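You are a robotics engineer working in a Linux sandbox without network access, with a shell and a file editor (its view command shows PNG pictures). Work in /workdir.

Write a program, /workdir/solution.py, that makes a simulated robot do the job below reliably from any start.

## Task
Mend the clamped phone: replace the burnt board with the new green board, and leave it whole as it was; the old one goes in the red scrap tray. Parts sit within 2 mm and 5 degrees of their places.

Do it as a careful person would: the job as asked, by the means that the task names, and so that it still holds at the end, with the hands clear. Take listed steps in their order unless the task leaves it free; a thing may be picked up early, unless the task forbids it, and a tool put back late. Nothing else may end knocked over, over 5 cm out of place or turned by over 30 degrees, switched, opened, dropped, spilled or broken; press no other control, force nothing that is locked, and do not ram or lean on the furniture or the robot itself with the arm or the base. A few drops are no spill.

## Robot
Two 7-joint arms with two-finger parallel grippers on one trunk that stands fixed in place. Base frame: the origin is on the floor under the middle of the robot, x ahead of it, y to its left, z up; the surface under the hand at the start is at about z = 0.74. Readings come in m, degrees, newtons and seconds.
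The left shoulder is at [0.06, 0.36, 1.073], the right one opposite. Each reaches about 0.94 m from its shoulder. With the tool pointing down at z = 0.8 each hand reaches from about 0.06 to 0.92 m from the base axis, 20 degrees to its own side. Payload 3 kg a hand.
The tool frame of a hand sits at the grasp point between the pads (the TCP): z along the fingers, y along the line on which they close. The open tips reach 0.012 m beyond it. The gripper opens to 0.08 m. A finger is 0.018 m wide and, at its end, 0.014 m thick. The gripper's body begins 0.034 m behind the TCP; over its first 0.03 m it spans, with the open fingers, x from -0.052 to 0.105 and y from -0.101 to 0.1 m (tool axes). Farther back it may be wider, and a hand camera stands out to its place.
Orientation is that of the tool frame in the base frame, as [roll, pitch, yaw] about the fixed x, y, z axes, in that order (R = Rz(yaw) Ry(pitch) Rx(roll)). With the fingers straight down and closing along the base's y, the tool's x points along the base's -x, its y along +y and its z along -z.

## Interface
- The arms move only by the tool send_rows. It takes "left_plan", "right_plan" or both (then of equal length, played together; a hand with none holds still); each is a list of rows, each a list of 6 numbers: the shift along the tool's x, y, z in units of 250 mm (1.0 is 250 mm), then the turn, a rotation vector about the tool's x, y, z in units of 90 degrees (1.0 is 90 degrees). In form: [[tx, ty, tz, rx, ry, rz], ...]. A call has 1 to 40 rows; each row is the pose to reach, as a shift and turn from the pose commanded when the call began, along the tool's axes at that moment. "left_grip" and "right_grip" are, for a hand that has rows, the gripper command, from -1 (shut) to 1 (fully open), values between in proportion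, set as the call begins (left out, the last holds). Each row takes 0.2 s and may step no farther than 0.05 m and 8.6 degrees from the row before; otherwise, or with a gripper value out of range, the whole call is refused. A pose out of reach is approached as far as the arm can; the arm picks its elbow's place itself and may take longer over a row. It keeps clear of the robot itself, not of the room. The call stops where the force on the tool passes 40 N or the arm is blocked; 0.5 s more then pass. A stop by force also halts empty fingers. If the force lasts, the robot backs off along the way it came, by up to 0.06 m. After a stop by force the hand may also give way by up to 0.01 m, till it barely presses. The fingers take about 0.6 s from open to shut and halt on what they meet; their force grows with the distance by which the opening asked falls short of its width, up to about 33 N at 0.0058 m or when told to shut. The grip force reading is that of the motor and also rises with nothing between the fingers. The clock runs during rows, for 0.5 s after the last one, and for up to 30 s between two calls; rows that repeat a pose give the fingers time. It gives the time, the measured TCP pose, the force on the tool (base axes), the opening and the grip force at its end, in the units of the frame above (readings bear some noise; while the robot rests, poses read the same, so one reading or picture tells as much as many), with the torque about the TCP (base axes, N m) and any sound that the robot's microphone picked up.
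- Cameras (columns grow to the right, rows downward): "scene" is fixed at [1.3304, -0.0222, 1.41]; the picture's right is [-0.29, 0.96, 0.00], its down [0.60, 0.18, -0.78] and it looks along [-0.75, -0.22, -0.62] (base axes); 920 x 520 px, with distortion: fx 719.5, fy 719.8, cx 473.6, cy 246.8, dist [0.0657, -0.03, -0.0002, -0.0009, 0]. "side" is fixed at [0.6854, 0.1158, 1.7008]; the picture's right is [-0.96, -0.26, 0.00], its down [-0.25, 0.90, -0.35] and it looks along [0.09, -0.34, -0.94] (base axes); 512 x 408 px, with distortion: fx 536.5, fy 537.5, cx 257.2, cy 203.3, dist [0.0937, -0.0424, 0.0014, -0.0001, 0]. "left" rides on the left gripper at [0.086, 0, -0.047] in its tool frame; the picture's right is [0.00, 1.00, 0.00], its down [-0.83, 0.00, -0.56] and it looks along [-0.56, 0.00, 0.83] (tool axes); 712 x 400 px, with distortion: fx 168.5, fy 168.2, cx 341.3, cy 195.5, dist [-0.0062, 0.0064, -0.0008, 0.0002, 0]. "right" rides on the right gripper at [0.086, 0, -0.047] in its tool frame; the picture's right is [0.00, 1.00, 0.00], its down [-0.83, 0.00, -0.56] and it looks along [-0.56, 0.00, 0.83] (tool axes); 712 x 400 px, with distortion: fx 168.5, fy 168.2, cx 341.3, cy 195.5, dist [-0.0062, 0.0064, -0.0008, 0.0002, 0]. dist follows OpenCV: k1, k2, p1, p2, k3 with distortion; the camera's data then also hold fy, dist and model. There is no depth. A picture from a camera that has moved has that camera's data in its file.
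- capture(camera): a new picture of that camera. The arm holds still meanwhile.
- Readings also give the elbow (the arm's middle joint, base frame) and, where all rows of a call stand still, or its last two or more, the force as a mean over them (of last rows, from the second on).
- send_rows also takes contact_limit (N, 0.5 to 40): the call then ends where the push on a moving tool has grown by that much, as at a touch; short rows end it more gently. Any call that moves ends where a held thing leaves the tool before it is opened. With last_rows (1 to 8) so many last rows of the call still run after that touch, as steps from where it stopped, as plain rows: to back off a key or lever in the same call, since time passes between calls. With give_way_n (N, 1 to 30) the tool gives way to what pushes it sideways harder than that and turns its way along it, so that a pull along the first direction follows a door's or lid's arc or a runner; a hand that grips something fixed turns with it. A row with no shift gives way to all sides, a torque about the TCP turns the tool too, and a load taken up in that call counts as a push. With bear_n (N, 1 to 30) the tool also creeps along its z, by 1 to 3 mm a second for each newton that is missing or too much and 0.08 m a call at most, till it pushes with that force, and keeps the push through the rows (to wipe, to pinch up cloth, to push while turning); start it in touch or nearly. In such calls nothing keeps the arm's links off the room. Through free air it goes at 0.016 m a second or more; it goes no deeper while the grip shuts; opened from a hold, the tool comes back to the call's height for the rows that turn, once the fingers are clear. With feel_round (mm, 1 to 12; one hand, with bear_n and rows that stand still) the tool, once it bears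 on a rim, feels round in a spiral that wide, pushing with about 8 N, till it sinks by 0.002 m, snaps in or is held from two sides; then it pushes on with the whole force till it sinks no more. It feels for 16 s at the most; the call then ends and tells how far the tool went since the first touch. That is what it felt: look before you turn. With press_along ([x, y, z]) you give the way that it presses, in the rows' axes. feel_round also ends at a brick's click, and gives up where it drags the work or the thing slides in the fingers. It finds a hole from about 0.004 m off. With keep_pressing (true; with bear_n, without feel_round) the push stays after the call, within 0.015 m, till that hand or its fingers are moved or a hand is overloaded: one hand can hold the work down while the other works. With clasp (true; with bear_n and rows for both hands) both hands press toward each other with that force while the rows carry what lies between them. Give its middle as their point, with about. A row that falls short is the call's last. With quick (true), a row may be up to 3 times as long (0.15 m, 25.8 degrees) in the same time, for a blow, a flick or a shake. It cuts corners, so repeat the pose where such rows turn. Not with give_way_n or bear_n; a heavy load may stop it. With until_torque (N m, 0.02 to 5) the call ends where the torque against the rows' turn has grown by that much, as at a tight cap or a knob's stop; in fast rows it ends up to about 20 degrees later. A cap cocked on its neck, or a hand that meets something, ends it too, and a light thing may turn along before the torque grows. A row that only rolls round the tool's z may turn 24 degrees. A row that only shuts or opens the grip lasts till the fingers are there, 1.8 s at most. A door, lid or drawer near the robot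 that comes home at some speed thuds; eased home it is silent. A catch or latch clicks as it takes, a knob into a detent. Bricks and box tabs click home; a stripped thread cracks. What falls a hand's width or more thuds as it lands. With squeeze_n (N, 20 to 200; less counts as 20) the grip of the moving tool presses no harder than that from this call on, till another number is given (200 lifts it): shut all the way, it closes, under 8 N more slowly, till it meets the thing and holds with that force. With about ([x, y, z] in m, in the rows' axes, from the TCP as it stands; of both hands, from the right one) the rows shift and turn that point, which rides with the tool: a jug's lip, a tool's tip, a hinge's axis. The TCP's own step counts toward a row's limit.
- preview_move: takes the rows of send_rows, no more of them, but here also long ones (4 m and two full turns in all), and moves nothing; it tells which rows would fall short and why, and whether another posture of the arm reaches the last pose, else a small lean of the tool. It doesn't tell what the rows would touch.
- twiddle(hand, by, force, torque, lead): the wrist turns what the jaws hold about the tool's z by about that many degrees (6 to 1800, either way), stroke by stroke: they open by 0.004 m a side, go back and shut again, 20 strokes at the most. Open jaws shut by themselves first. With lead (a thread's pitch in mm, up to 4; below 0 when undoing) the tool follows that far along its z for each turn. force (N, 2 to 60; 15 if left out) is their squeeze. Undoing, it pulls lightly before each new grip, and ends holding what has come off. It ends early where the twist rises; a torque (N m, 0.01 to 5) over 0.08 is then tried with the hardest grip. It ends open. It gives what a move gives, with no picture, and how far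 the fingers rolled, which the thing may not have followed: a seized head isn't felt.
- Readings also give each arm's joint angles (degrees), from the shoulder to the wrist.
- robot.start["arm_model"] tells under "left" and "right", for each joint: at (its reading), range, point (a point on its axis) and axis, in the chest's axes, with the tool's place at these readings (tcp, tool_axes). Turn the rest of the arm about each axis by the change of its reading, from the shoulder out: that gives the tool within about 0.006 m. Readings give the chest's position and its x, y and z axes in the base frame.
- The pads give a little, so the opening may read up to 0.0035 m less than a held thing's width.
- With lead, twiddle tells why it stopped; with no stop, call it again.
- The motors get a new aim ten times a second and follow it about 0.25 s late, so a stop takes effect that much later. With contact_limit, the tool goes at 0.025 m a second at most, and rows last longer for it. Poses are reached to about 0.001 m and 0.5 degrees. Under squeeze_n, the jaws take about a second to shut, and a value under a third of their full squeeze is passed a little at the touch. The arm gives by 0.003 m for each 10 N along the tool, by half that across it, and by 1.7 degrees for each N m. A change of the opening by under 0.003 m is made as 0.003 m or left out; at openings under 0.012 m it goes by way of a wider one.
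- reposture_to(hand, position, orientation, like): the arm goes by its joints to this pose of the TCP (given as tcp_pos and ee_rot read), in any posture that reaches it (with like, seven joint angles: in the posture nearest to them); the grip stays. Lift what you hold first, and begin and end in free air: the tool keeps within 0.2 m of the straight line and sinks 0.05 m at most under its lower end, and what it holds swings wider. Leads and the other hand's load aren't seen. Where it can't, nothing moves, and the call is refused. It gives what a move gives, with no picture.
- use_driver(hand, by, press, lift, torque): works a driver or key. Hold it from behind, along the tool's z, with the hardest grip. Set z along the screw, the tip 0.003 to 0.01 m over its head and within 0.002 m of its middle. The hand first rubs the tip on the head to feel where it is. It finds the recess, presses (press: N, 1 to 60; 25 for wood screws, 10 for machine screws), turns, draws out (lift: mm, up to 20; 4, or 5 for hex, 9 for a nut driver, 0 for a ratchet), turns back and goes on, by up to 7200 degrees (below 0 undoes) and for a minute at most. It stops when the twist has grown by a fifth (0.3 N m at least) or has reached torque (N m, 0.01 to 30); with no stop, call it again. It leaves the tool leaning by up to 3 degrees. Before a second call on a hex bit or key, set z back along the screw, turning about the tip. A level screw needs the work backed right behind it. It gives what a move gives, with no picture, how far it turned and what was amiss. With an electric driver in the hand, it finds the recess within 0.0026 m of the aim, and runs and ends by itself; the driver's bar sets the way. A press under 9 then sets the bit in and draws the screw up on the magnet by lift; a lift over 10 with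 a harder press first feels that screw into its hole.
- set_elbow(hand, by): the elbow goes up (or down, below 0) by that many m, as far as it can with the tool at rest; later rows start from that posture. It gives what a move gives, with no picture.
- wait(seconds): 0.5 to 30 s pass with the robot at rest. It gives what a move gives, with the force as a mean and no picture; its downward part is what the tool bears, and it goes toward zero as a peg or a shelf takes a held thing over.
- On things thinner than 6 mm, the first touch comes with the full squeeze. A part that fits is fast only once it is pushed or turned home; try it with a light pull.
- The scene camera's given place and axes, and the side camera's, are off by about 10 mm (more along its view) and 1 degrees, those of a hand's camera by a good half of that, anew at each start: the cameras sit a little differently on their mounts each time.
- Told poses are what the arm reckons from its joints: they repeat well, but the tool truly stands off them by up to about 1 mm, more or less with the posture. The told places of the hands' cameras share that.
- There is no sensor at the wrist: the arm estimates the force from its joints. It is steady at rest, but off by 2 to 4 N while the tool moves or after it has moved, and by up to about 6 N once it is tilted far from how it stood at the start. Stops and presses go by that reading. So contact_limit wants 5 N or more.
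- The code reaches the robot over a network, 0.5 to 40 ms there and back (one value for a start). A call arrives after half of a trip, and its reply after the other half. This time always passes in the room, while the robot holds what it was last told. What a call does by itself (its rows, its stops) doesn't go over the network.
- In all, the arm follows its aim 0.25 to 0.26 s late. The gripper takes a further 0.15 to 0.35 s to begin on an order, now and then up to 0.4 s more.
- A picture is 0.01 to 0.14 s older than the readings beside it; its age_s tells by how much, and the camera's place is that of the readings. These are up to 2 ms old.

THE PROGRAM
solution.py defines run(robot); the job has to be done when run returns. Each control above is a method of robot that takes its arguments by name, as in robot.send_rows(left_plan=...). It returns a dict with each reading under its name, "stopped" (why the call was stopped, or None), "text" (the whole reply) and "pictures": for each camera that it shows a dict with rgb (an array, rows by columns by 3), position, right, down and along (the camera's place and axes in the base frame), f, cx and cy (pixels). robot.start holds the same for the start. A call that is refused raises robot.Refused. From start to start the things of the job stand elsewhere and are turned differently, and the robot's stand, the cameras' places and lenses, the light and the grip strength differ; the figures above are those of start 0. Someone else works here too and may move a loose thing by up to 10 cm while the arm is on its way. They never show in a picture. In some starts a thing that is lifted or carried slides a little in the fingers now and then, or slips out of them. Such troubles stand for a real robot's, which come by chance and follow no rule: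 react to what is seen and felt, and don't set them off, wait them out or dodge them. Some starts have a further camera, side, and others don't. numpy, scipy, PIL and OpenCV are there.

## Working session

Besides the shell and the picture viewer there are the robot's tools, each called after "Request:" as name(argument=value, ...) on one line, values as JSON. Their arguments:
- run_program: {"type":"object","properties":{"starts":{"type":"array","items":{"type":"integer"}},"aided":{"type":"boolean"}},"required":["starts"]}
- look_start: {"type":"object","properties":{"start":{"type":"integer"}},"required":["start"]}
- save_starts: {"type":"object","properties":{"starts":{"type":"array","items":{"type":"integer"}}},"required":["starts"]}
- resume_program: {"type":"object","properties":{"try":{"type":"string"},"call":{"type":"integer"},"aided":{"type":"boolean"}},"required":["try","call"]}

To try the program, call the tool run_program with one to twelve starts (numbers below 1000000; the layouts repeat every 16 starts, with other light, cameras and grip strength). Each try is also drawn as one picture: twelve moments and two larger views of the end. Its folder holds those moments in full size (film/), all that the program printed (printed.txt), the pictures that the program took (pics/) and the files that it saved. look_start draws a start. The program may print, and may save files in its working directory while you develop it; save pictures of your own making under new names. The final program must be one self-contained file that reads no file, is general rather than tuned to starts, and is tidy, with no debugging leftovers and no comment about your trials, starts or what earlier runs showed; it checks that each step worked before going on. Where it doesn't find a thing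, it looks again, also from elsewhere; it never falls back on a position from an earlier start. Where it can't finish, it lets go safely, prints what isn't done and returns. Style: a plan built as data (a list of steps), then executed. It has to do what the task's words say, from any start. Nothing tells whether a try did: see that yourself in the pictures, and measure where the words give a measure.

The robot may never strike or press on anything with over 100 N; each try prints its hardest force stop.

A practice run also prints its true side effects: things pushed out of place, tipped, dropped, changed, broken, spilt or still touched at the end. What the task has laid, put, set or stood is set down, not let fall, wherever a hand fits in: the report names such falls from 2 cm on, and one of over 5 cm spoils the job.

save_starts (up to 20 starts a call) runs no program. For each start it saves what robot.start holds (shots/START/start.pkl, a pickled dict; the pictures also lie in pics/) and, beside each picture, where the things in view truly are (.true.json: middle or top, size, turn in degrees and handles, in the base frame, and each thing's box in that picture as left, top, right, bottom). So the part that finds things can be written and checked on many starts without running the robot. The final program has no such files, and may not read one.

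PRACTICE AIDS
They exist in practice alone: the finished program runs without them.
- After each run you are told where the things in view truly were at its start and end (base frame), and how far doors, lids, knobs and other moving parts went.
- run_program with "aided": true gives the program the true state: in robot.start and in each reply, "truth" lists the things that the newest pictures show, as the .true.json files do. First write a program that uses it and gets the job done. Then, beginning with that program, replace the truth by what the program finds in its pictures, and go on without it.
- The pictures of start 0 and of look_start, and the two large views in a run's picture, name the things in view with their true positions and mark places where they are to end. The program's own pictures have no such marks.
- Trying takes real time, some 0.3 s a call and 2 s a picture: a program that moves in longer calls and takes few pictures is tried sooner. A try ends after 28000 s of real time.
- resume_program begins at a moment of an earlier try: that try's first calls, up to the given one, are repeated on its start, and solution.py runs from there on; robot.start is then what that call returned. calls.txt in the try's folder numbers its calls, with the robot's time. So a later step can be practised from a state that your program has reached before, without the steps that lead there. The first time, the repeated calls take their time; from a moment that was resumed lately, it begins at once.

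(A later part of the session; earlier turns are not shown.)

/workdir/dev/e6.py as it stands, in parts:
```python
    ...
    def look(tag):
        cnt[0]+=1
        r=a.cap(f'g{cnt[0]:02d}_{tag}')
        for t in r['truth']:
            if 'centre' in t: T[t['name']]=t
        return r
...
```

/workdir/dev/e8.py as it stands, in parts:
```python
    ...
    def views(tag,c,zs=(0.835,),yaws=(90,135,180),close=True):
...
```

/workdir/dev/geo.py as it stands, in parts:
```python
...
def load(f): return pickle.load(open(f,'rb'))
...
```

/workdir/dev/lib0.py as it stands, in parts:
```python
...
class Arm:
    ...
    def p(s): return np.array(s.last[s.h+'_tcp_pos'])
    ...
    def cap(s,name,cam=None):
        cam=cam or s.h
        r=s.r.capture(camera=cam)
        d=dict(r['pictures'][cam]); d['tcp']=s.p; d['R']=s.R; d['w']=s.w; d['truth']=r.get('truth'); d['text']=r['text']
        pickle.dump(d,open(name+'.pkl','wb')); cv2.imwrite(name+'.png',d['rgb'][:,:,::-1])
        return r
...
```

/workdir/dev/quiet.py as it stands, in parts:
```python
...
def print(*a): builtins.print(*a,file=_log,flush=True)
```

View /workdir/v.png

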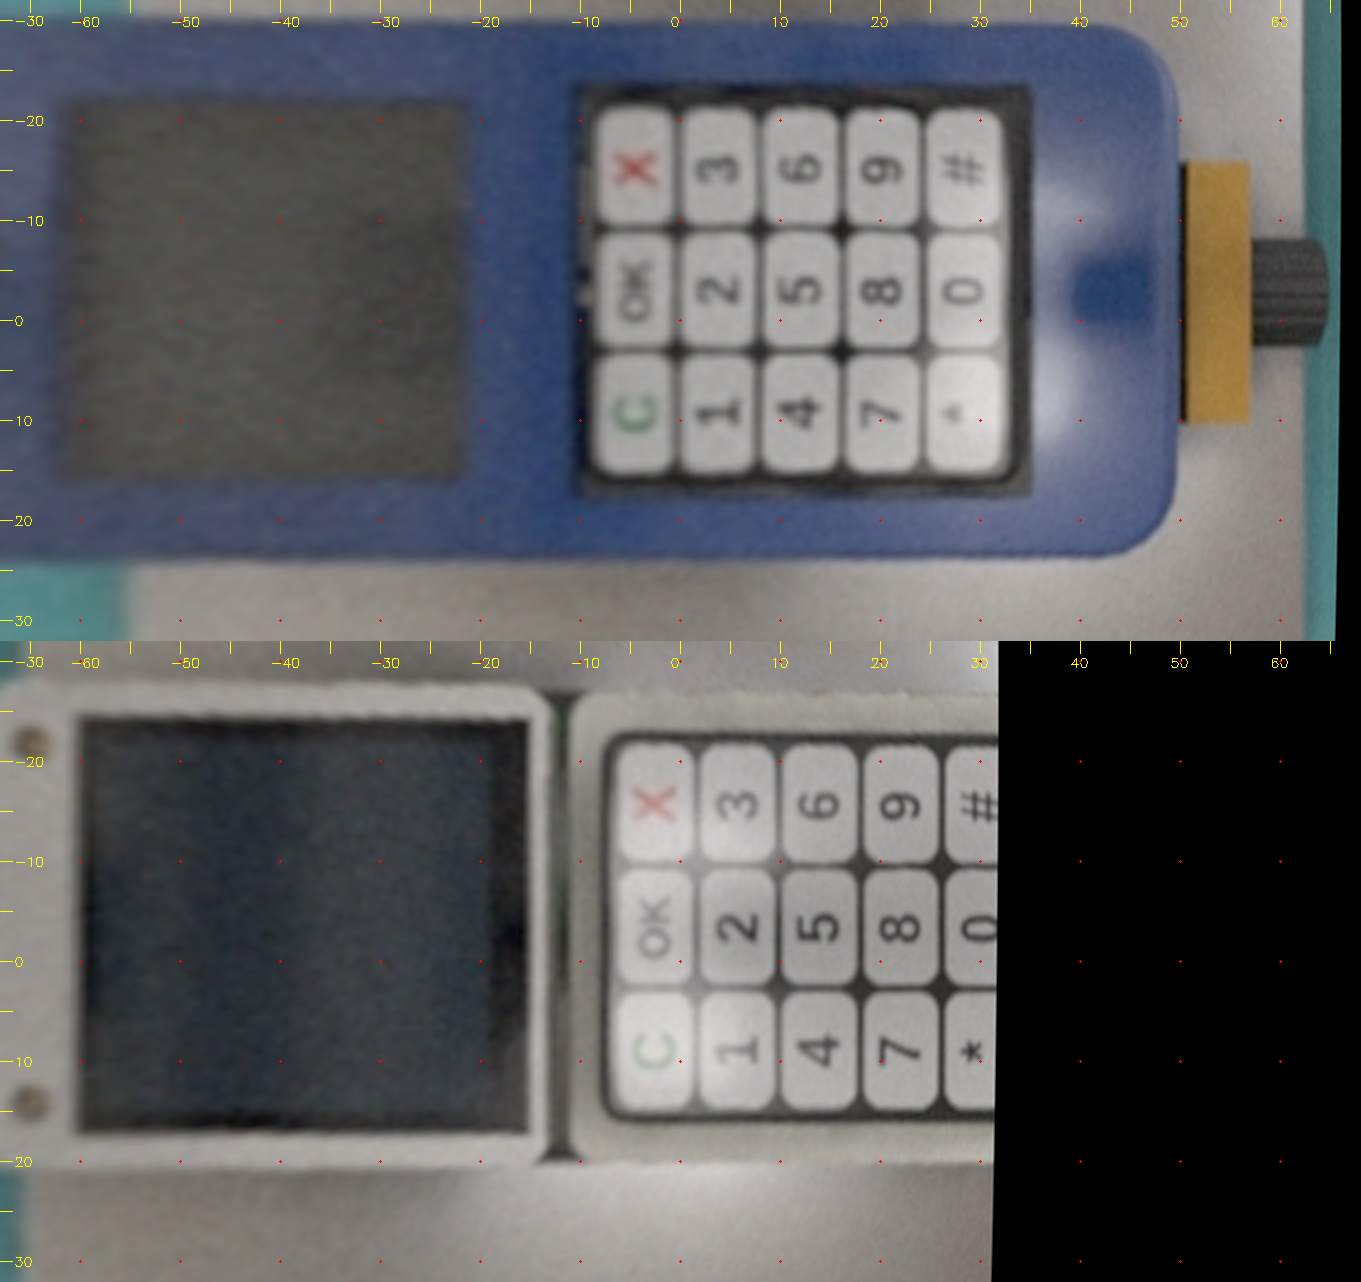

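```bash
cd /workdir; mkdir -p src; cat > src/a_base.py <<'E'
import math
from dataclasses import dataclass, field
from functools import cached_property
from itertools import product

import cv2
import numpy as np
from scipy.spatial.transform import Rotation

MM = 0.001
UP = np.array([0.0, 0.0, 1.0])


# ------------------------------------------------------------------ poses (4 x 4 matrices)

def frame(rotation=None, place=(0, 0, 0)):
    pose = np.eye(4)
    if rotation is not None:
        pose[:3, :3] = rotation
    pose[:3, 3] = place
    return pose


def shift(x=0.0, y=0.0, z=0.0):
    return frame(None, (x, y, z))


def turn(axis, degrees):
    return frame(Rotation.from_euler(axis, degrees, degrees=True).as_matrix())


def nudge(step):
    """The pose of a step given as a shift and a rotation vector."""
    return frame(Rotation.from_rotvec(step[3:6]).as_matrix(), step[:3])


def inverse(pose):
    return frame(pose[:3, :3].T, -pose[:3, :3].T @ pose[:3, 3])


def difference(start, end):
    """The step, in the axes of start, that leads to end."""
    step = inverse(start) @ end
    return np.r_[step[:3, 3], Rotation.from_matrix(step[:3, :3]).as_rotvec()]


def place_points(pose, points):
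    return points @ pose[:3, :3].T + pose[:3, 3]


def heading(pose):
    return math.degrees(math.atan2(pose[1, 0], pose[0, 0]))


def tilt(pose):
    return math.degrees(math.acos(np.clip(pose[2, 2], -1, 1)))


def level(place, degrees):
    return frame(None, place) @ turn("z", degrees)


def raised(pose, by):
    return shift(z=by) @ pose


def at_height(pose, z):
    return raised(pose, z - pose[2, 3])


def distance(a, b):
    return float(np.linalg.norm(a[:3, 3] - b[:3, 3]))


def angle(a, b):
    return math.degrees(np.linalg.norm(difference(a, b)[3:]))


OVER = turn("x", 180)
E
cat > src/b_view.py <<'E'


# ------------------------------------------------------------------ pictures

def tint(gap, rgb):
    return gap / (rgb.mean(axis=2) + 0.15)


CHANNELS = {
    "light": lambda c: np.log(c.mean(axis=2) + 0.25),
    "white": lambda c: np.log(c.min(axis=2) + 0.25),
    "blue": lambda c: tint(c[..., 2] - np.maximum(c[..., 0], c[..., 1]), c),
    "green": lambda c: tint(c[..., 1] - np.maximum(c[..., 0], c[..., 2]), c),
    "olive": lambda c: tint(c[..., 1] - c[..., 2], c),
    "brass": lambda c: tint(np.minimum(c[..., 0], c[..., 1]) - c[..., 2], c),
    "teal": lambda c: tint(np.minimum(c[..., 1], c[..., 2]) - c[..., 0], c),
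    "red": lambda c: tint(c[..., 0] - np.maximum(c[..., 1], c[..., 2]), c),
}


class Camera:
    """What stays the same between the pictures of one camera: its colour cast and its seat on the mount."""

    def __init__(self, picture):
        self.mount = np.eye(4)
        pixels = cv2.blur(picture["rgb"], (5, 5))[::4, ::4].reshape(-1, 3).astype(np.float32)
        pixels = pixels[(pixels.min(axis=1) > 40) & (pixels.max(axis=1) < 245)]
        self.grey = np.ones(3, np.float32)
        for spread in (0.35, 0.2, 0.12):
            even = pixels / self.grey
            plain = even.max(axis=1) - even.min(axis=1) < spread * even.mean(axis=1)
            if plain.sum() > 50:
                self.grey = np.median(pixels[plain] / pixels[plain].mean(axis=1, keepdims=True), axis=0)


class View:
    """One picture with its geometry; a hand's picture also knows where the fingers are."""

    def __init__(self, picture, camera, tool=None, opening=0.0):
        self.picture, self.camera, self.tool, self.opening = picture, camera, tool, opening
        axes = np.column_stack([picture["right"], picture["down"], picture["along"]])
        self.told = frame(Rotation.from_matrix(axes).as_matrix(), picture["position"])
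        rgb = picture["rgb"].astype(np.float32) / camera.grey
        self.rgb = (rgb / np.percentile(rgb[::4, ::4].mean(axis=2), 70)).astype(np.float32)
        self.channels = {}

    @property
    def pose(self):
        return self.told @ self.camera.mount

    def channel(self, name):
        if name not in self.channels:
            self.channels[name] = cv2.GaussianBlur(CHANNELS[name](self.rgb), (0, 0), 0.6)
        return self.channels[name]

    def project(self, points, pose=None):
        pose = self.pose if pose is None else pose
        local = (points - pose[:3, 3]) @ pose[:3, :3]
        depth = np.maximum(local[..., 2], 1e-3)
        x, y = np.clip(local[..., 0] / depth, -2.6, 2.6), np.clip(local[..., 1] / depth, -2.6, 2.6)
        k1, k2, p1, p2, k3 = self.picture.get("dist", np.zeros(5))
        r2 = np.minimum(x * x + y * y, 1.5 * (self.picture["cx"] / self.picture["f"]) ** 2)
        gain = 1 + r2 * (k1 + r2 * (k2 + r2 * k3))
        u = x * gain + 2 * p1 * x * y + p2 * (r2 + 2 * x * x)
        v = y * gain + 2 * p2 * x * y + p1 * (r2 + 2 * y * y)
        return np.stack([self.picture["f"] * u + self.picture["cx"],
                         self.picture.get("fy", self.picture["f"]) * v + self.picture["cy"]], axis=-1)

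    @cached_property
    def clear(self):
        """1 where the picture shows the room, 0 on its rim and on the gripper."""
        mask = np.zeros(self.rgb.shape[:2], np.float32)
        mask[3:-3, 3:-3] = 1
        if self.tool is not None:
            inner = self.opening / 2 + MM
            solids = [box(-0.052, 0.032, -0.1, 0.1, -0.04, -0.034)]
            for side in (-1, 1):
                solids.append(box(-0.01, 0.01, side * inner, side * (inner + 0.015), -0.01, 0.013))
                solids.append(box(-0.012, 0.012, side * inner, side * (inner + 0.028), -0.036, -0.008))
            for corners in solids:
                outline = self.project(place_points(self.tool, corners)).astype(np.int32)
                cv2.fillConvexPoly(mask, cv2.convexHull(outline), 0)
        return mask

    def shows(self, pixels):
        return sample(self.clear, pixels, cv2.BORDER_CONSTANT) > 0.99


def box(x0, x1, y0, y1, z0, z1):
    return np.array(list(product((x0, x1), (y0, y1), (z0, z1))), float)


def sample(image, pixels, border=cv2.BORDER_REPLICATE):
    grid = pixels.reshape(len(pixels), -1, 2).astype(np.float32)
    values = cv2.remap(image, grid, None, cv2.INTER_LINEAR, borderMode=border)
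    return values.reshape(pixels.shape[:-1] + image.shape[2:])
E
cat > src/c_edges.py <<'E'


# ------------------------------------------------------------------ fitting a drawing's edges to pictures

BRIGHTER, DARKER, GROOVE, EITHER = range(4)
FACE, BRINK, FOOT, WALL = range(4)


@dataclass
class Edges:
    """Points on the edges of a thing, each with the way out of the patch that it bounds.

    look tells how the patch differs from what lies outside. when tells from where the edge counts: whenever
    its FACE is seen, as the BRINK of a hidden wall, as the FOOT of a wall in view, or as a WALL's upper edge.
    """
    point: np.ndarray
    out: np.ndarray
    face: np.ndarray
    channel: np.ndarray
    look: np.ndarray
    when: np.ndarray
    weight: np.ndarray

    def __add__(self, other):
        return Edges(*(np.concatenate([a, b]) for a, b in zip(vars(self).values(), vars(other).values())))

    def __getitem__(self, chosen):
        return Edges(*(a[chosen] for a in vars(self).values()))

    def moved(self, pose):
        return Edges(place_points(pose, self.point), self.out @ pose[:3, :3].T, self.face @ pose[:3, :3].T,
                     self.channel, self.look, self.when, self.weight)


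def edges(outline, z, channel, look, when=FACE, weight=1.0, face=1):
    """Edges from an outline (points and ways out, in mm) at the height z."""
    point, out = outline
    n = len(point)
    return Edges(np.c_[point, np.full(n, z)] * MM, np.c_[out, np.zeros(n)], np.tile(face * UP, (n, 1)),
                 np.full(n, channel), np.full(n, look), np.full(n, when), np.full(n, float(weight)))


def line(start, end, out, spacing=2.0):
    n = max(2, round(math.dist(start, end) / spacing))
    return np.linspace(start, end, n), np.tile(np.array(out, float), (n, 1))


def circle(x, y, radius, n=8):
    turns = np.arange(n) * 2 * np.pi / n
    out = np.c_[np.cos(turns), np.sin(turns)]
    return (x, y) + radius * out, out


def joined(outlines):
    return tuple(np.concatenate(column) for column in zip(*outlines))


def rectangle(x0, x1, half, corner=1.5, spacing=2.0):
    """The straight sides of a rectangle that lies evenly about the x axis."""
    a, b, c = x0 + corner, x1 - corner, half - corner
    return joined([line((a, half), (b, half), (0, 1), spacing), line((a, -half), (b, -half), (0, -1), spacing),
                   line((x0, -c), (x0, c), (-1, 0), spacing), line((x1, -c), (x1, c), (1, 0), spacing)])


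def slab(outline, bottom, top, channel, look, weight=1.0, face=1):
    """The edges that a slab's upper and lower rims give it against the background."""
    near, far = (top, bottom) if face > 0 else (bottom, top)
    return (edges(outline, near, channel, look, BRINK, weight, face)
            + edges(outline, far, channel, look, FOOT, weight, face))


@dataclass
class Matches:
    """The edges that a view should show, and the lines in the picture that were found for them."""
    view: View
    edges: Edges
    normal: np.ndarray
    target: np.ndarray
    strength: np.ndarray

    def misses(self, pose, mount):
        pixels = self.view.project(place_points(pose, self.edges.point), self.view.told @ mount)
        return np.einsum("ij,ij->i", pixels, self.normal) - self.target


def hidden(view, points, solids):
    """Which points lie behind one of the solids, each given as a pose with its low and high corner."""
    behind = np.zeros(len(points), bool)
    for pose, low, high in solids:
        back = inverse(pose)
        start, end = place_points(back, points), place_points(back, view.pose[:3, 3])
        with np.errstate(divide="ignore", invalid="ignore"):
            a, b = (low - start) / (end - start), (high - start) / (end - start)
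        enter, leave = np.minimum(a, b).max(axis=1), np.maximum(a, b).min(axis=1)
        behind |= (enter < leave) & (leave > 0) & (enter < 1)
    return behind


def match(view, drawing, pose, reach, solids=()):
    """Looks across each visible edge, up to reach pixels, for the line in the picture that belongs to it."""
    placed = drawing.moved(pose)
    sight = view.pose[:3, 3] - placed.point
    sight /= np.linalg.norm(sight, axis=1, keepdims=True)
    wall = np.einsum("ij,ij->i", sight, placed.out)
    pixel = view.project(placed.point)
    seen = np.choose(placed.when, [True, wall <= 0.02, wall > 0.02, wall > 0.02])
    seen &= (np.einsum("ij,ij->i", sight, placed.face) > 0.15) & view.shows(pixel)
    seen &= ~hidden(view, placed.point, solids)
    if not seen.any():
        return None
    placed, pixel = placed[seen], pixel[seen]
    along = view.project(placed.point + MM * np.cross(placed.face, placed.out)) - pixel
    along /= np.linalg.norm(along, axis=1, keepdims=True) + 1e-9
    normal = along[:, ::-1] * (1, -1)
    outward = np.einsum("ij,ij->i", view.project(placed.point + MM * placed.out) - pixel, normal)
    normal *= np.where(outward < 0, -1, 1)[:, None]

    steps = np.arange(-reach - 2, reach + 2.01, 0.5)
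    strip = (pixel[:, None, None] + steps[:, None, None] * normal[:, None, None]
             + np.array([-0.8, 0, 0.8])[:, None] * along[:, None, None])
    profile = np.zeros(strip.shape[:2])
    for name in set(placed.channel):
        rows = placed.channel == name
        profile[rows] = sample(view.channel(name), strip[rows]).mean(axis=2)
    fall = profile[:, 1:-5] - profile[:, 5:-1]
    hollow = (profile[:, :-6] + profile[:, 6:]) / 2 - profile[:, 3:-3]
    answer = np.choose(placed.look[:, None], [fall, -fall, 2 * hollow, abs(fall)])
    before, here, after, offsets = answer[:, :-2], answer[:, 1:-1], answer[:, 2:], steps[4:-4]
    peaks = np.where((here >= before) & (here > after), np.sqrt(np.maximum(here, 0)), 0)
    best = np.argmax(peaks * np.exp(-0.5 * (offsets / (0.8 * reach)) ** 2), axis=1)
    pick = np.arange(len(best)), best
    bend = np.minimum(before[pick] - 2 * here[pick] + after[pick], -1e-9)
    offset = offsets[best] + np.clip(0.25 * (before[pick] - after[pick]) / bend, -0.25, 0.25)
    strength = np.clip((peaks[pick] ** 2 - 0.025) / 0.075, 0, 1)
    return Matches(view, drawing[seen], normal, np.einsum("ij,ij->i", pixel, normal) + offset, strength)


def spread(x, y, z, roll, pitch, yaw):
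    """How far a pose may be off, given in mm and degrees along its own axes."""
    return np.r_[np.array([x, y, z]) * MM, np.radians([roll, pitch, yaw])]


FREE = spread(10, 10, 10, 20, 20, 20)
LYING = spread(10, 10, 10, 0.03, 0.03, 10)
MOUNT = spread(6, 6, 6, 0.7, 0.7, 0.7)


def fit(drawing, guess, views, leeway=FREE, reaches=(6, 4, 2.5, 1.5, 1.5), solids=(), calibrate=False):
    """The pose near guess at which the drawing lies on the pictures, and the share of its edges found there.

    With calibrate, the seat of the views' camera on its mount is fitted too.
    """
    pose, camera = guess, views[0].camera
    scales = np.r_[leeway, MOUNT] if calibrate else leeway
    for reach in reaches:
        found = [m for m in (match(v, drawing, pose, reach, solids) for v in views) if m]
        if not found:
            return pose, 0.0
        trust = np.concatenate([m.strength * m.edges.weight for m in found])

        def misses(step):
            mounts = [m.view.camera.mount @ nudge(step[6:]) if calibrate else m.view.camera.mount for m in found]
            return np.concatenate([m.misses(pose @ nudge(step), mount) for m, mount in zip(found, mounts)])

        miss = misses(np.zeros(len(scales)))
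        slopes = np.column_stack([(misses(1e-5 * unit) - miss) / 1e-5 for unit in np.eye(len(scales))])
        drift = difference(guess, pose)
        if calibrate:
            drift = np.r_[drift, difference(np.eye(4), camera.mount)]
        step = np.zeros(len(scales))
        for width in (reach, reach / 2, reach / 3, reach / 3):
            weight = trust / (1 + ((miss + slopes @ step) / width) ** 2)
            step = -np.linalg.solve(slopes.T @ (weight[:, None] * slopes) + np.diag(scales ** -2.0),
                                    slopes.T @ (weight * miss) + drift / scales ** 2)
        pose = pose @ nudge(step)
        if calibrate:
            camera.mount = camera.mount @ nudge(step[6:])
    agree = np.exp(-0.5 * ((miss + slopes @ step) / 0.8) ** 2)
    return pose, float(trust @ agree / sum(m.edges.weight.sum() for m in found))
E
cat > dev/v.py <<'E'
import pickle, glob, json, sys, os
for _f in sorted(glob.glob('/workdir/src/[a-e]_*.py')): exec(open(_f).read())
np.set_printoptions(suppress=True,precision=2,linewidth=150)
def loadv(f,cam):
    d=pickle.load(open(f,'rb')); v=View(d,cam,frame(d['R'],d['tcp']),d['w']); v.name=os.path.basename(f)[:-4]; v.truth=d.get('truth'); return v
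def startcam(n,c='right'):
    return Camera(pickle.load(open(f'/workdir/shots/{n}/start.pkl','rb'))['pictures'][c])
def show(p): return f'{p[:3,3]*1000} h{heading(p):.2f} t{tilt(p):.2f}'
def panel(v,pose,hx=68,hy=32,res=0.1,z=0,drawing=None):
    X,Y=np.meshgrid(np.arange(-hx,hx,res),np.arange(hy,-hy,-res))
    uv=v.project(place_points(pose,np.stack([X,Y,np.full_like(X,z)],-1)*MM)).astype(np.float32)
    im=cv2.remap(v.rgb,uv,None,cv2.INTER_CUBIC); im=np.ascontiguousarray((np.clip(im/1.7,0,1)**0.8*255).astype(np.uint8)[:,:,::-1])
    for k in range(-300,301,10):
        x=int(round((k+hx)/res)); y=int(round((hy-k)/res))
        cv2.putText(im,str(k),(x-10,14),0,0.4,(0,255,255),1); cv2.putText(im,str(k),(2,y+4),0,0.4,(0,255,255),1)
        for j in range(-300,301,10): cv2.circle(im,(x,int(round((hy-j)/res))),1,(0,0,255),-1)
    return im
E
cat > t.py <<'E'
exec(open('dev/v.py').read())
from scipy.optimize import minimize
cam=startcam(0); print(cam.grey)
d='runs/012_start0/'
vs=[loadv(d+f'k_phone_0{i}.pkl',cam) for i in (0,1,2,3,4,5,6,7)]+[loadv(d+f'k_open_{i}.pkl',cam) for i in (17,18,19,20,21)]
def keys(px,py):
    g=joined([line(((i-1.5)*px,j*py-3.5),((i-1.5)*px,j*py+3.5),(1,0)) for i in range(4) for j in (-1,0,1)]+[line(((i-2)*px-2,j*py),((i-2)*px+2,j*py),(0,1)) for i in range(5) for j in (-.5,.5)])
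    return edges(g,0,'light',GROOVE)
out=edges(rectangle(-20,20,17.8,3),0,'light',BRIGHTER)
# per-view coarse find
for v in vs:
    best=max((fit(keys(8.1,12)+out,level((0.836+dx,-0.179+dy,0.792),90),[v],spread(10,10,0.01,.03,.03,3),(4,2.5,1.5)) for dx in (-.004,0,.004) for dy in (-0.012,-.008,-.004,0,.004)),key=lambda r:r[1])
    print(v.name,show(best[0]),round(best[1],2)); v.best=best[0]
from scipy.optimize import least_squares
pts=np.array([[x,y,0] for x in (-.015,.015) for y in (-.015,.015)])
tg=[v.project(place_points(v.best,pts)) for v in vs]
r=least_squares(lambda x: np.concatenate([(v.project(place_points(level((x[6],x[7],0.792),x[8]),pts),v.told@nudge(x[:6]))-t).ravel() for v,t in zip(vs,tg)]+[x[:6]/MOUNT*.3]),np.r_[np.zeros(6),.836,-.179,90],x_scale=1e-3,loss='soft_l1')
cam.mount=nudge(r.x[:6]); print(r.x*1000); p=level((r.x[6],r.x[7],0.792),r.x[8])
for px,py in ((8,12),(8.1,12),(8.2,12),(8,12.2),(8.2,12.2),(7.9,11.8)):
    q,s=fit(keys(px,py),p,vs,spread(10,10,0.01,.03,.03,3),(2.5,1.5,1.5,1.5),calibrate=True); print(px,py,show(q),round(s,3),difference(np.eye(4),cam.mount)*1000)
q,s=fit(keys(8,12),p,vs,spread(10,10,0.01,.03,.03,3),(2.5,1.5,1.5,1.5),calibrate=True)
np.save('dev/mount0.npy',cam.mount)
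for v in vs: print(v.name,difference(q,fit(keys(8,12),q,[v],LYING,(1.5,1.5))[0])[[0,1,2,5]]*1000)
E
python3 t.py
```

```text
[1.05 1.01 0.94]
k_phone_00 [ 833.16 -186.05  792.  ] h90.57 t0.00 0.31
k_phone_01 [ 833.33 -186.87  792.  ] h91.00 t0.00 0.41
k_phone_02 [ 839.29 -186.22  792.  ] h89.97 t0.00 0.32
k_phone_03 [ 836.44 -186.23  792.  ] h90.93 t0.00 0.31
k_phone_04 [ 839.43 -185.59  792.  ] h90.41 t0.00 0.35
k_phone_05 [ 839.5  -180.49  792.  ] h90.41 t0.00 0.33
k_phone_06 [ 836.83 -187.59  792.  ] h90.16 t0.00 0.32
k_phone_07 [ 832.85 -186.62  792.  ] h90.76 t0.00 0.34
k_open_17 [ 831.31 -180.12  792.  ] h90.37 t0.00 0.34
k_open_18 [ 840.04 -179.39  792.  ] h90.16 t0.00 0.37
k_open_19 [ 839.87 -179.41  792.  ] h90.06 t0.00 0.39
k_open_20 [ 832.22 -186.76  792.  ] h90.26 t0.00 0.37
k_open_21 [ 832.46 -190.13  792.  ] h90.64 t0.00 0.37
[   -7.51   -11.87    -8.46     4.61    -0.92    71.66   828.53  -171.75 87101.09]
8 12 [ 822.81 -175.12  792.  ] h89.62 t0.00 0.493 [-12.4   -6.83 -11.36   9.91   1.13  16.16]
8.1 12 [ 832.64 -173.45  792.  ] h89.50 t0.00 0.262 [ -7.66  -5.94 -11.68   0.43  -1.24   6.13]
8.2 12 [ 831.33 -171.02  792.  ] h89.94 t0.00 0.504 [ -3.85  -4.53 -14.16   3.5    4.11   8.91]
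8 12.2 [ 828.11 -182.11  792.  ] h90.12 t0.00 0.437 [-6.88  4.23 -8.45  0.27  3.21  7.76]
8.2 12.2 [ 829.17 -171.57  792.  ] h89.94 t0.00 0.307 [-6.1   3.12 -5.95  2.38  2.36 13.4 ]
7.9 11.8 [ 828.45 -173.08  792.  ] h89.83 t0.00 0.336 [-6.81  3.58 -4.18  2.17  2.05 13.34]
k_phone_00 [-0.25  0.24 -3.15 26.44]
k_phone_01 [-0.02  0.21 -2.18 22.12]
k_phone_02 [0.08 0.67 0.5  4.7 ]
k_phone_03 [-0.22  1.01  4.17 22.76]
k_phone_04 [  0.1   -0.43  -0.17 -15.41]
k_phone_05 [ -0.82  -1.59  -3.45 -21.82]
k_phone_06 [-0.07  0.03  0.05 31.29]
k_phone_07 [ 0.6   0.08 -3.39 23.68]
k_open_17 [-0.34  0.51 -2.7  22.84]
k_open_18 [  0.27   0.01  -1.02 -34.99]
k_open_19 [  0.02  -0.58  -1.55 -30.2 ]
k_open_20 [ 0.1   0.24  1.6  23.92]
k_open_21 [ 0.15  0.26 -3.85 21.71]
```

```bash
cd /workdir; ls; ls src dev runs; cat src/a_base.py src/b_view.py src/c_edges.py
```

```text
dev
m_scene_a.png
m_scene_b.png
m_side.png
pics
runs
shots
solution.py
src
start0
t.py
v.png
v2.png
z1.png
z2.png
dev:
corr0.npy
e1.py
e2.py
e3.py
e4.py
e5.py
e6.py
e7.py
e8.py
geo.py
lib0.py
mont.py
mount0.npy
orth.py
quiet.py
v.py

runs:
002_start0
003_start0
004_start0
005_start0
006_start0
007_start1
007_start2
007_start3
007_start4
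008_start10
008_start11
008_start12
008_start13
008_start14
008_start15
008_start18
008_start5
008_start6
008_start7
008_start8
008_start9
009_start18
010_start18
011_start0
012_start0

src:
a_base.py
b_view.py
c_edges.py
import math
from dataclasses import dataclass, field
from functools import cached_property
from itertools import product

import cv2
import numpy as np
from scipy.spatial.transform import Rotation

MM = 0.001
UP = np.array([0.0, 0.0, 1.0])


# ------------------------------------------------------------------ poses (4 x 4 matrices)

def frame(rotation=None, place=(0, 0, 0)):
    pose = np.eye(4)
    if rotation is not None:
        pose[:3, :3] = rotation
    pose[:3, 3] = place
    return pose


def shift(x=0.0, y=0.0, z=0.0):
    return frame(None, (x, y, z))


def turn(axis, degrees):
    return frame(Rotation.from_euler(axis, degrees, degrees=True).as_matrix())


def nudge(step):
    """The pose of a step given as a shift and a rotation vector."""
    return frame(Rotation.from_rotvec(step[3:6]).as_matrix(), step[:3])


def inverse(pose):
    return frame(pose[:3, :3].T, -pose[:3, :3].T @ pose[:3, 3])


def difference(start, end):
    """The step, in the axes of start, that leads to end."""
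    step = inverse(start) @ end
    return np.r_[step[:3, 3], Rotation.from_matrix(step[:3, :3]).as_rotvec()]


def place_points(pose, points):
    return points @ pose[:3, :3].T + pose[:3, 3]


def heading(pose):
    return math.degrees(math.atan2(pose[1, 0], pose[0, 0]))


def tilt(pose):
    return math.degrees(math.acos(np.clip(pose[2, 2], -1, 1)))


def level(place, degrees):
    return frame(None, place) @ turn("z", degrees)


def raised(pose, by):
    return shift(z=by) @ pose


def at_height(pose, z):
    return raised(pose, z - pose[2, 3])


def distance(a, b):
    return float(np.linalg.norm(a[:3, 3] - b[:3, 3]))


def angle(a, b):
    return math.degrees(np.linalg.norm(difference(a, b)[3:]))


OVER = turn("x", 180)


# ------------------------------------------------------------------ pictures

def tint(gap, rgb):
    return gap / (rgb.mean(axis=2) + 0.15)


CHANNELS = {
    "light": lambda c: np.log(c.mean(axis=2) + 0.25),
    "white": lambda c: np.log(c.min(axis=2) + 0.25),
    "blue": lambda c: tint(c[..., 2] - np.maximum(c[..., 0], c[..., 1]), c),
    "green": lambda c: tint(c[..., 1] - np.maximum(c[..., 0], c[..., 2]), c),
    "olive": lambda c: tint(c[..., 1] - c[..., 2], c),
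    "brass": lambda c: tint(np.minimum(c[..., 0], c[..., 1]) - c[..., 2], c),
    "teal": lambda c: tint(np.minimum(c[..., 1], c[..., 2]) - c[..., 0], c),
    "red": lambda c: tint(c[..., 0] - np.maximum(c[..., 1], c[..., 2]), c),
}


class Camera:
    """What stays the same between the pictures of one camera: its colour cast and its seat on the mount."""

    def __init__(self, picture):
        self.mount = np.eye(4)
        pixels = cv2.blur(picture["rgb"], (5, 5))[::4, ::4].reshape(-1, 3).astype(np.float32)
        pixels = pixels[(pixels.min(axis=1) > 40) & (pixels.max(axis=1) < 245)]
        self.grey = np.ones(3, np.float32)
        for spread in (0.35, 0.2, 0.12):
            even = pixels / self.grey
            plain = even.max(axis=1) - even.min(axis=1) < spread * even.mean(axis=1)
            if plain.sum() > 50:
                self.grey = np.median(pixels[plain] / pixels[plain].mean(axis=1, keepdims=True), axis=0)


class View:
    """One picture with its geometry; a hand's picture also knows where the fingers are."""

    def __init__(self, picture, camera, tool=None, opening=0.0):
        self.picture, self.camera, self.tool, self.opening = picture, camera, tool, opening
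        axes = np.column_stack([picture["right"], picture["down"], picture["along"]])
        self.told = frame(Rotation.from_matrix(axes).as_matrix(), picture["position"])
        rgb = picture["rgb"].astype(np.float32) / camera.grey
        self.rgb = (rgb / np.percentile(rgb[::4, ::4].mean(axis=2), 70)).astype(np.float32)
        self.channels = {}

    @property
    def pose(self):
        return self.told @ self.camera.mount

    def channel(self, name):
        if name not in self.channels:
            self.channels[name] = cv2.GaussianBlur(CHANNELS[name](self.rgb), (0, 0), 0.6)
        return self.channels[name]

    def project(self, points, pose=None):
        pose = self.pose if pose is None else pose
        local = (points - pose[:3, 3]) @ pose[:3, :3]
        depth = np.maximum(local[..., 2], 1e-3)
        x, y = np.clip(local[..., 0] / depth, -2.6, 2.6), np.clip(local[..., 1] / depth, -2.6, 2.6)
        k1, k2, p1, p2, k3 = self.picture.get("dist", np.zeros(5))
        r2 = np.minimum(x * x + y * y, 1.5 * (self.picture["cx"] / self.picture["f"]) ** 2)
        gain = 1 + r2 * (k1 + r2 * (k2 + r2 * k3))
        u = x * gain + 2 * p1 * x * y + p2 * (r2 + 2 * x * x)
        v = y * gain + 2 * p2 * x * y + p1 * (r2 + 2 * y * y)
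        return np.stack([self.picture["f"] * u + self.picture["cx"],
                         self.picture.get("fy", self.picture["f"]) * v + self.picture["cy"]], axis=-1)

    @cached_property
    def clear(self):
        """1 where the picture shows the room, 0 on its rim and on the gripper."""
        mask = np.zeros(self.rgb.shape[:2], np.float32)
        mask[3:-3, 3:-3] = 1
        if self.tool is not None:
            inner = self.opening / 2 + MM
            solids = [box(-0.052, 0.032, -0.1, 0.1, -0.04, -0.034)]
            for side in (-1, 1):
                solids.append(box(-0.01, 0.01, side * inner, side * (inner + 0.015), -0.01, 0.013))
                solids.append(box(-0.012, 0.012, side * inner, side * (inner + 0.028), -0.036, -0.008))
            for corners in solids:
                outline = self.project(place_points(self.tool, corners)).astype(np.int32)
                cv2.fillConvexPoly(mask, cv2.convexHull(outline), 0)
        return mask

    def shows(self, pixels):
        return sample(self.clear, pixels, cv2.BORDER_CONSTANT) > 0.99


def box(x0, x1, y0, y1, z0, z1):
    return np.array(list(product((x0, x1), (y0, y1), (z0, z1))), float)


def sample(image, pixels, border=cv2.BORDER_REPLICATE):
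    grid = pixels.reshape(len(pixels), -1, 2).astype(np.float32)
    values = cv2.remap(image, grid, None, cv2.INTER_LINEAR, borderMode=border)
    return values.reshape(pixels.shape[:-1] + image.shape[2:])


# ------------------------------------------------------------------ fitting a drawing's edges to pictures

BRIGHTER, DARKER, GROOVE, EITHER = range(4)
FACE, BRINK, FOOT, WALL = range(4)


@dataclass
class Edges:
    """Points on the edges of a thing, each with the way out of the patch that it bounds.

    look tells how the patch differs from what lies outside. when tells from where the edge counts: whenever
    its FACE is seen, as the BRINK of a hidden wall, as the FOOT of a wall in view, or as a WALL's upper edge.
    """
    point: np.ndarray
    out: np.ndarray
    face: np.ndarray
    channel: np.ndarray
    look: np.ndarray
    when: np.ndarray
    weight: np.ndarray

    def __add__(self, other):
        return Edges(*(np.concatenate([a, b]) for a, b in zip(vars(self).values(), vars(other).values())))

    def __getitem__(self, chosen):
        return Edges(*(a[chosen] for a in vars(self).values()))

    def moved(self, pose):
        return Edges(place_points(pose, self.point), self.out @ pose[:3, :3].T, self.face @ pose[:3, :3].T,
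                     self.channel, self.look, self.when, self.weight)


def edges(outline, z, channel, look, when=FACE, weight=1.0, face=1):
    """Edges from an outline (points and ways out, in mm) at the height z."""
    point, out = outline
    n = len(point)
    return Edges(np.c_[point, np.full(n, z)] * MM, np.c_[out, np.zeros(n)], np.tile(face * UP, (n, 1)),
                 np.full(n, channel), np.full(n, look), np.full(n, when), np.full(n, float(weight)))


def line(start, end, out, spacing=2.0):
    n = max(2, round(math.dist(start, end) / spacing))
    return np.linspace(start, end, n), np.tile(np.array(out, float), (n, 1))


def circle(x, y, radius, n=8):
    turns = np.arange(n) * 2 * np.pi / n
    out = np.c_[np.cos(turns), np.sin(turns)]
    return (x, y) + radius * out, out


def joined(outlines):
    return tuple(np.concatenate(column) for column in zip(*outlines))


def rectangle(x0, x1, half, corner=1.5, spacing=2.0):
    """The straight sides of a rectangle that lies evenly about the x axis."""
    a, b, c = x0 + corner, x1 - corner, half - corner
    return joined([line((a, half), (b, half), (0, 1), spacing), line((a, -half), (b, -half), (0, -1), spacing),
                   line((x0, -c), (x0, c), (-1, 0), spacing), line((x1, -c), (x1, c), (1, 0), spacing)])


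def slab(outline, bottom, top, channel, look, weight=1.0, face=1):
    """The edges that a slab's upper and lower rims give it against the background."""
    near, far = (top, bottom) if face > 0 else (bottom, top)
    return (edges(outline, near, channel, look, BRINK, weight, face)
            + edges(outline, far, channel, look, FOOT, weight, face))


@dataclass
class Matches:
    """The edges that a view should show, and the lines in the picture that were found for them."""
    view: View
    edges: Edges
    normal: np.ndarray
    target: np.ndarray
    strength: np.ndarray

    def misses(self, pose, mount):
        pixels = self.view.project(place_points(pose, self.edges.point), self.view.told @ mount)
        return np.einsum("ij,ij->i", pixels, self.normal) - self.target


def hidden(view, points, solids):
    """Which points lie behind one of the solids, each given as a pose with its low and high corner."""
    behind = np.zeros(len(points), bool)
    for pose, low, high in solids:
        back = inverse(pose)
        start, end = place_points(back, points), place_points(back, view.pose[:3, 3])
        with np.errstate(divide="ignore", invalid="ignore"):
            a, b = (low - start) / (end - start), (high - start) / (end - start)
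        enter, leave = np.minimum(a, b).max(axis=1), np.maximum(a, b).min(axis=1)
        behind |= (enter < leave) & (leave > 0) & (enter < 1)
    return behind


def match(view, drawing, pose, reach, solids=()):
    """Looks across each visible edge, up to reach pixels, for the line in the picture that belongs to it."""
    placed = drawing.moved(pose)
    sight = view.pose[:3, 3] - placed.point
    sight /= np.linalg.norm(sight, axis=1, keepdims=True)
    wall = np.einsum("ij,ij->i", sight, placed.out)
    pixel = view.project(placed.point)
    seen = np.choose(placed.when, [True, wall <= 0.02, wall > 0.02, wall > 0.02])
    seen &= (np.einsum("ij,ij->i", sight, placed.face) > 0.15) & view.shows(pixel)
    seen &= ~hidden(view, placed.point, solids)
    if not seen.any():
        return None
    placed, pixel = placed[seen], pixel[seen]
    along = view.project(placed.point + MM * np.cross(placed.face, placed.out)) - pixel
    along /= np.linalg.norm(along, axis=1, keepdims=True) + 1e-9
    normal = along[:, ::-1] * (1, -1)
    outward = np.einsum("ij,ij->i", view.project(placed.point + MM * placed.out) - pixel, normal)
    normal *= np.where(outward < 0, -1, 1)[:, None]

    steps = np.arange(-reach - 2, reach + 2.01, 0.5)
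    strip = (pixel[:, None, None] + steps[:, None, None] * normal[:, None, None]
             + np.array([-0.8, 0, 0.8])[:, None] * along[:, None, None])
    profile = np.zeros(strip.shape[:2])
    for name in set(placed.channel):
        rows = placed.channel == name
        profile[rows] = sample(view.channel(name), strip[rows]).mean(axis=2)
    fall = profile[:, 1:-5] - profile[:, 5:-1]
    hollow = (profile[:, :-6] + profile[:, 6:]) / 2 - profile[:, 3:-3]
    answer = np.choose(placed.look[:, None], [fall, -fall, 2 * hollow, abs(fall)])
    before, here, after, offsets = answer[:, :-2], answer[:, 1:-1], answer[:, 2:], steps[4:-4]
    peaks = np.where((here >= before) & (here > after), np.sqrt(np.maximum(here, 0)), 0)
    best = np.argmax(peaks * np.exp(-0.5 * (offsets / (0.8 * reach)) ** 2), axis=1)
    pick = np.arange(len(best)), best
    bend = np.minimum(before[pick] - 2 * here[pick] + after[pick], -1e-9)
    offset = offsets[best] + np.clip(0.25 * (before[pick] - after[pick]) / bend, -0.25, 0.25)
    strength = np.clip((peaks[pick] ** 2 - 0.025) / 0.075, 0, 1)
    return Matches(view, drawing[seen], normal, np.einsum("ij,ij->i", pixel, normal) + offset, strength)


def spread(x, y, z, roll, pitch, yaw):
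    """How far a pose may be off, given in mm and degrees along its own axes."""
    return np.r_[np.array([x, y, z]) * MM, np.radians([roll, pitch, yaw])]


FREE = spread(10, 10, 10, 20, 20, 20)
LYING = spread(10, 10, 10, 0.03, 0.03, 10)
MOUNT = spread(6, 6, 6, 0.7, 0.7, 0.7)


def fit(drawing, guess, views, leeway=FREE, reaches=(6, 4, 2.5, 1.5, 1.5), solids=(), calibrate=False):
    """The pose near guess at which the drawing lies on the pictures, and the share of its edges found there.

    With calibrate, the seat of the views' camera on its mount is fitted too.
    """
    pose, camera = guess, views[0].camera
    scales = np.r_[leeway, MOUNT] if calibrate else leeway
    for reach in reaches:
        found = [m for m in (match(v, drawing, pose, reach, solids) for v in views) if m]
        if not found:
            return pose, 0.0
        trust = np.concatenate([m.strength * m.edges.weight for m in found])

        def misses(step):
            mounts = [m.view.camera.mount @ nudge(step[6:]) if calibrate else m.view.camera.mount for m in found]
            return np.concatenate([m.misses(pose @ nudge(step), mount) for m, mount in zip(found, mounts)])

        miss = misses(np.zeros(len(scales)))
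        slopes = np.column_stack([(misses(1e-5 * unit) - miss) / 1e-5 for unit in np.eye(len(scales))])
        drift = difference(guess, pose)
        if calibrate:
            drift = np.r_[drift, difference(np.eye(4), camera.mount)]
        step = np.zeros(len(scales))
        for width in (reach, reach / 2, reach / 3, reach / 3):
            weight = trust / (1 + ((miss + slopes @ step) / width) ** 2)
            step = -np.linalg.solve(slopes.T @ (weight[:, None] * slopes) + np.diag(scales ** -2.0),
                                    slopes.T @ (weight * miss) + drift / scales ** 2)
        pose = pose @ nudge(step)
        if calibrate:
            camera.mount = camera.mount @ nudge(step[6:])
    agree = np.exp(-0.5 * ((miss + slopes @ step) / 0.8) ** 2)
    return pose, float(trust @ agree / sum(m.edges.weight.sum() for m in found))
```

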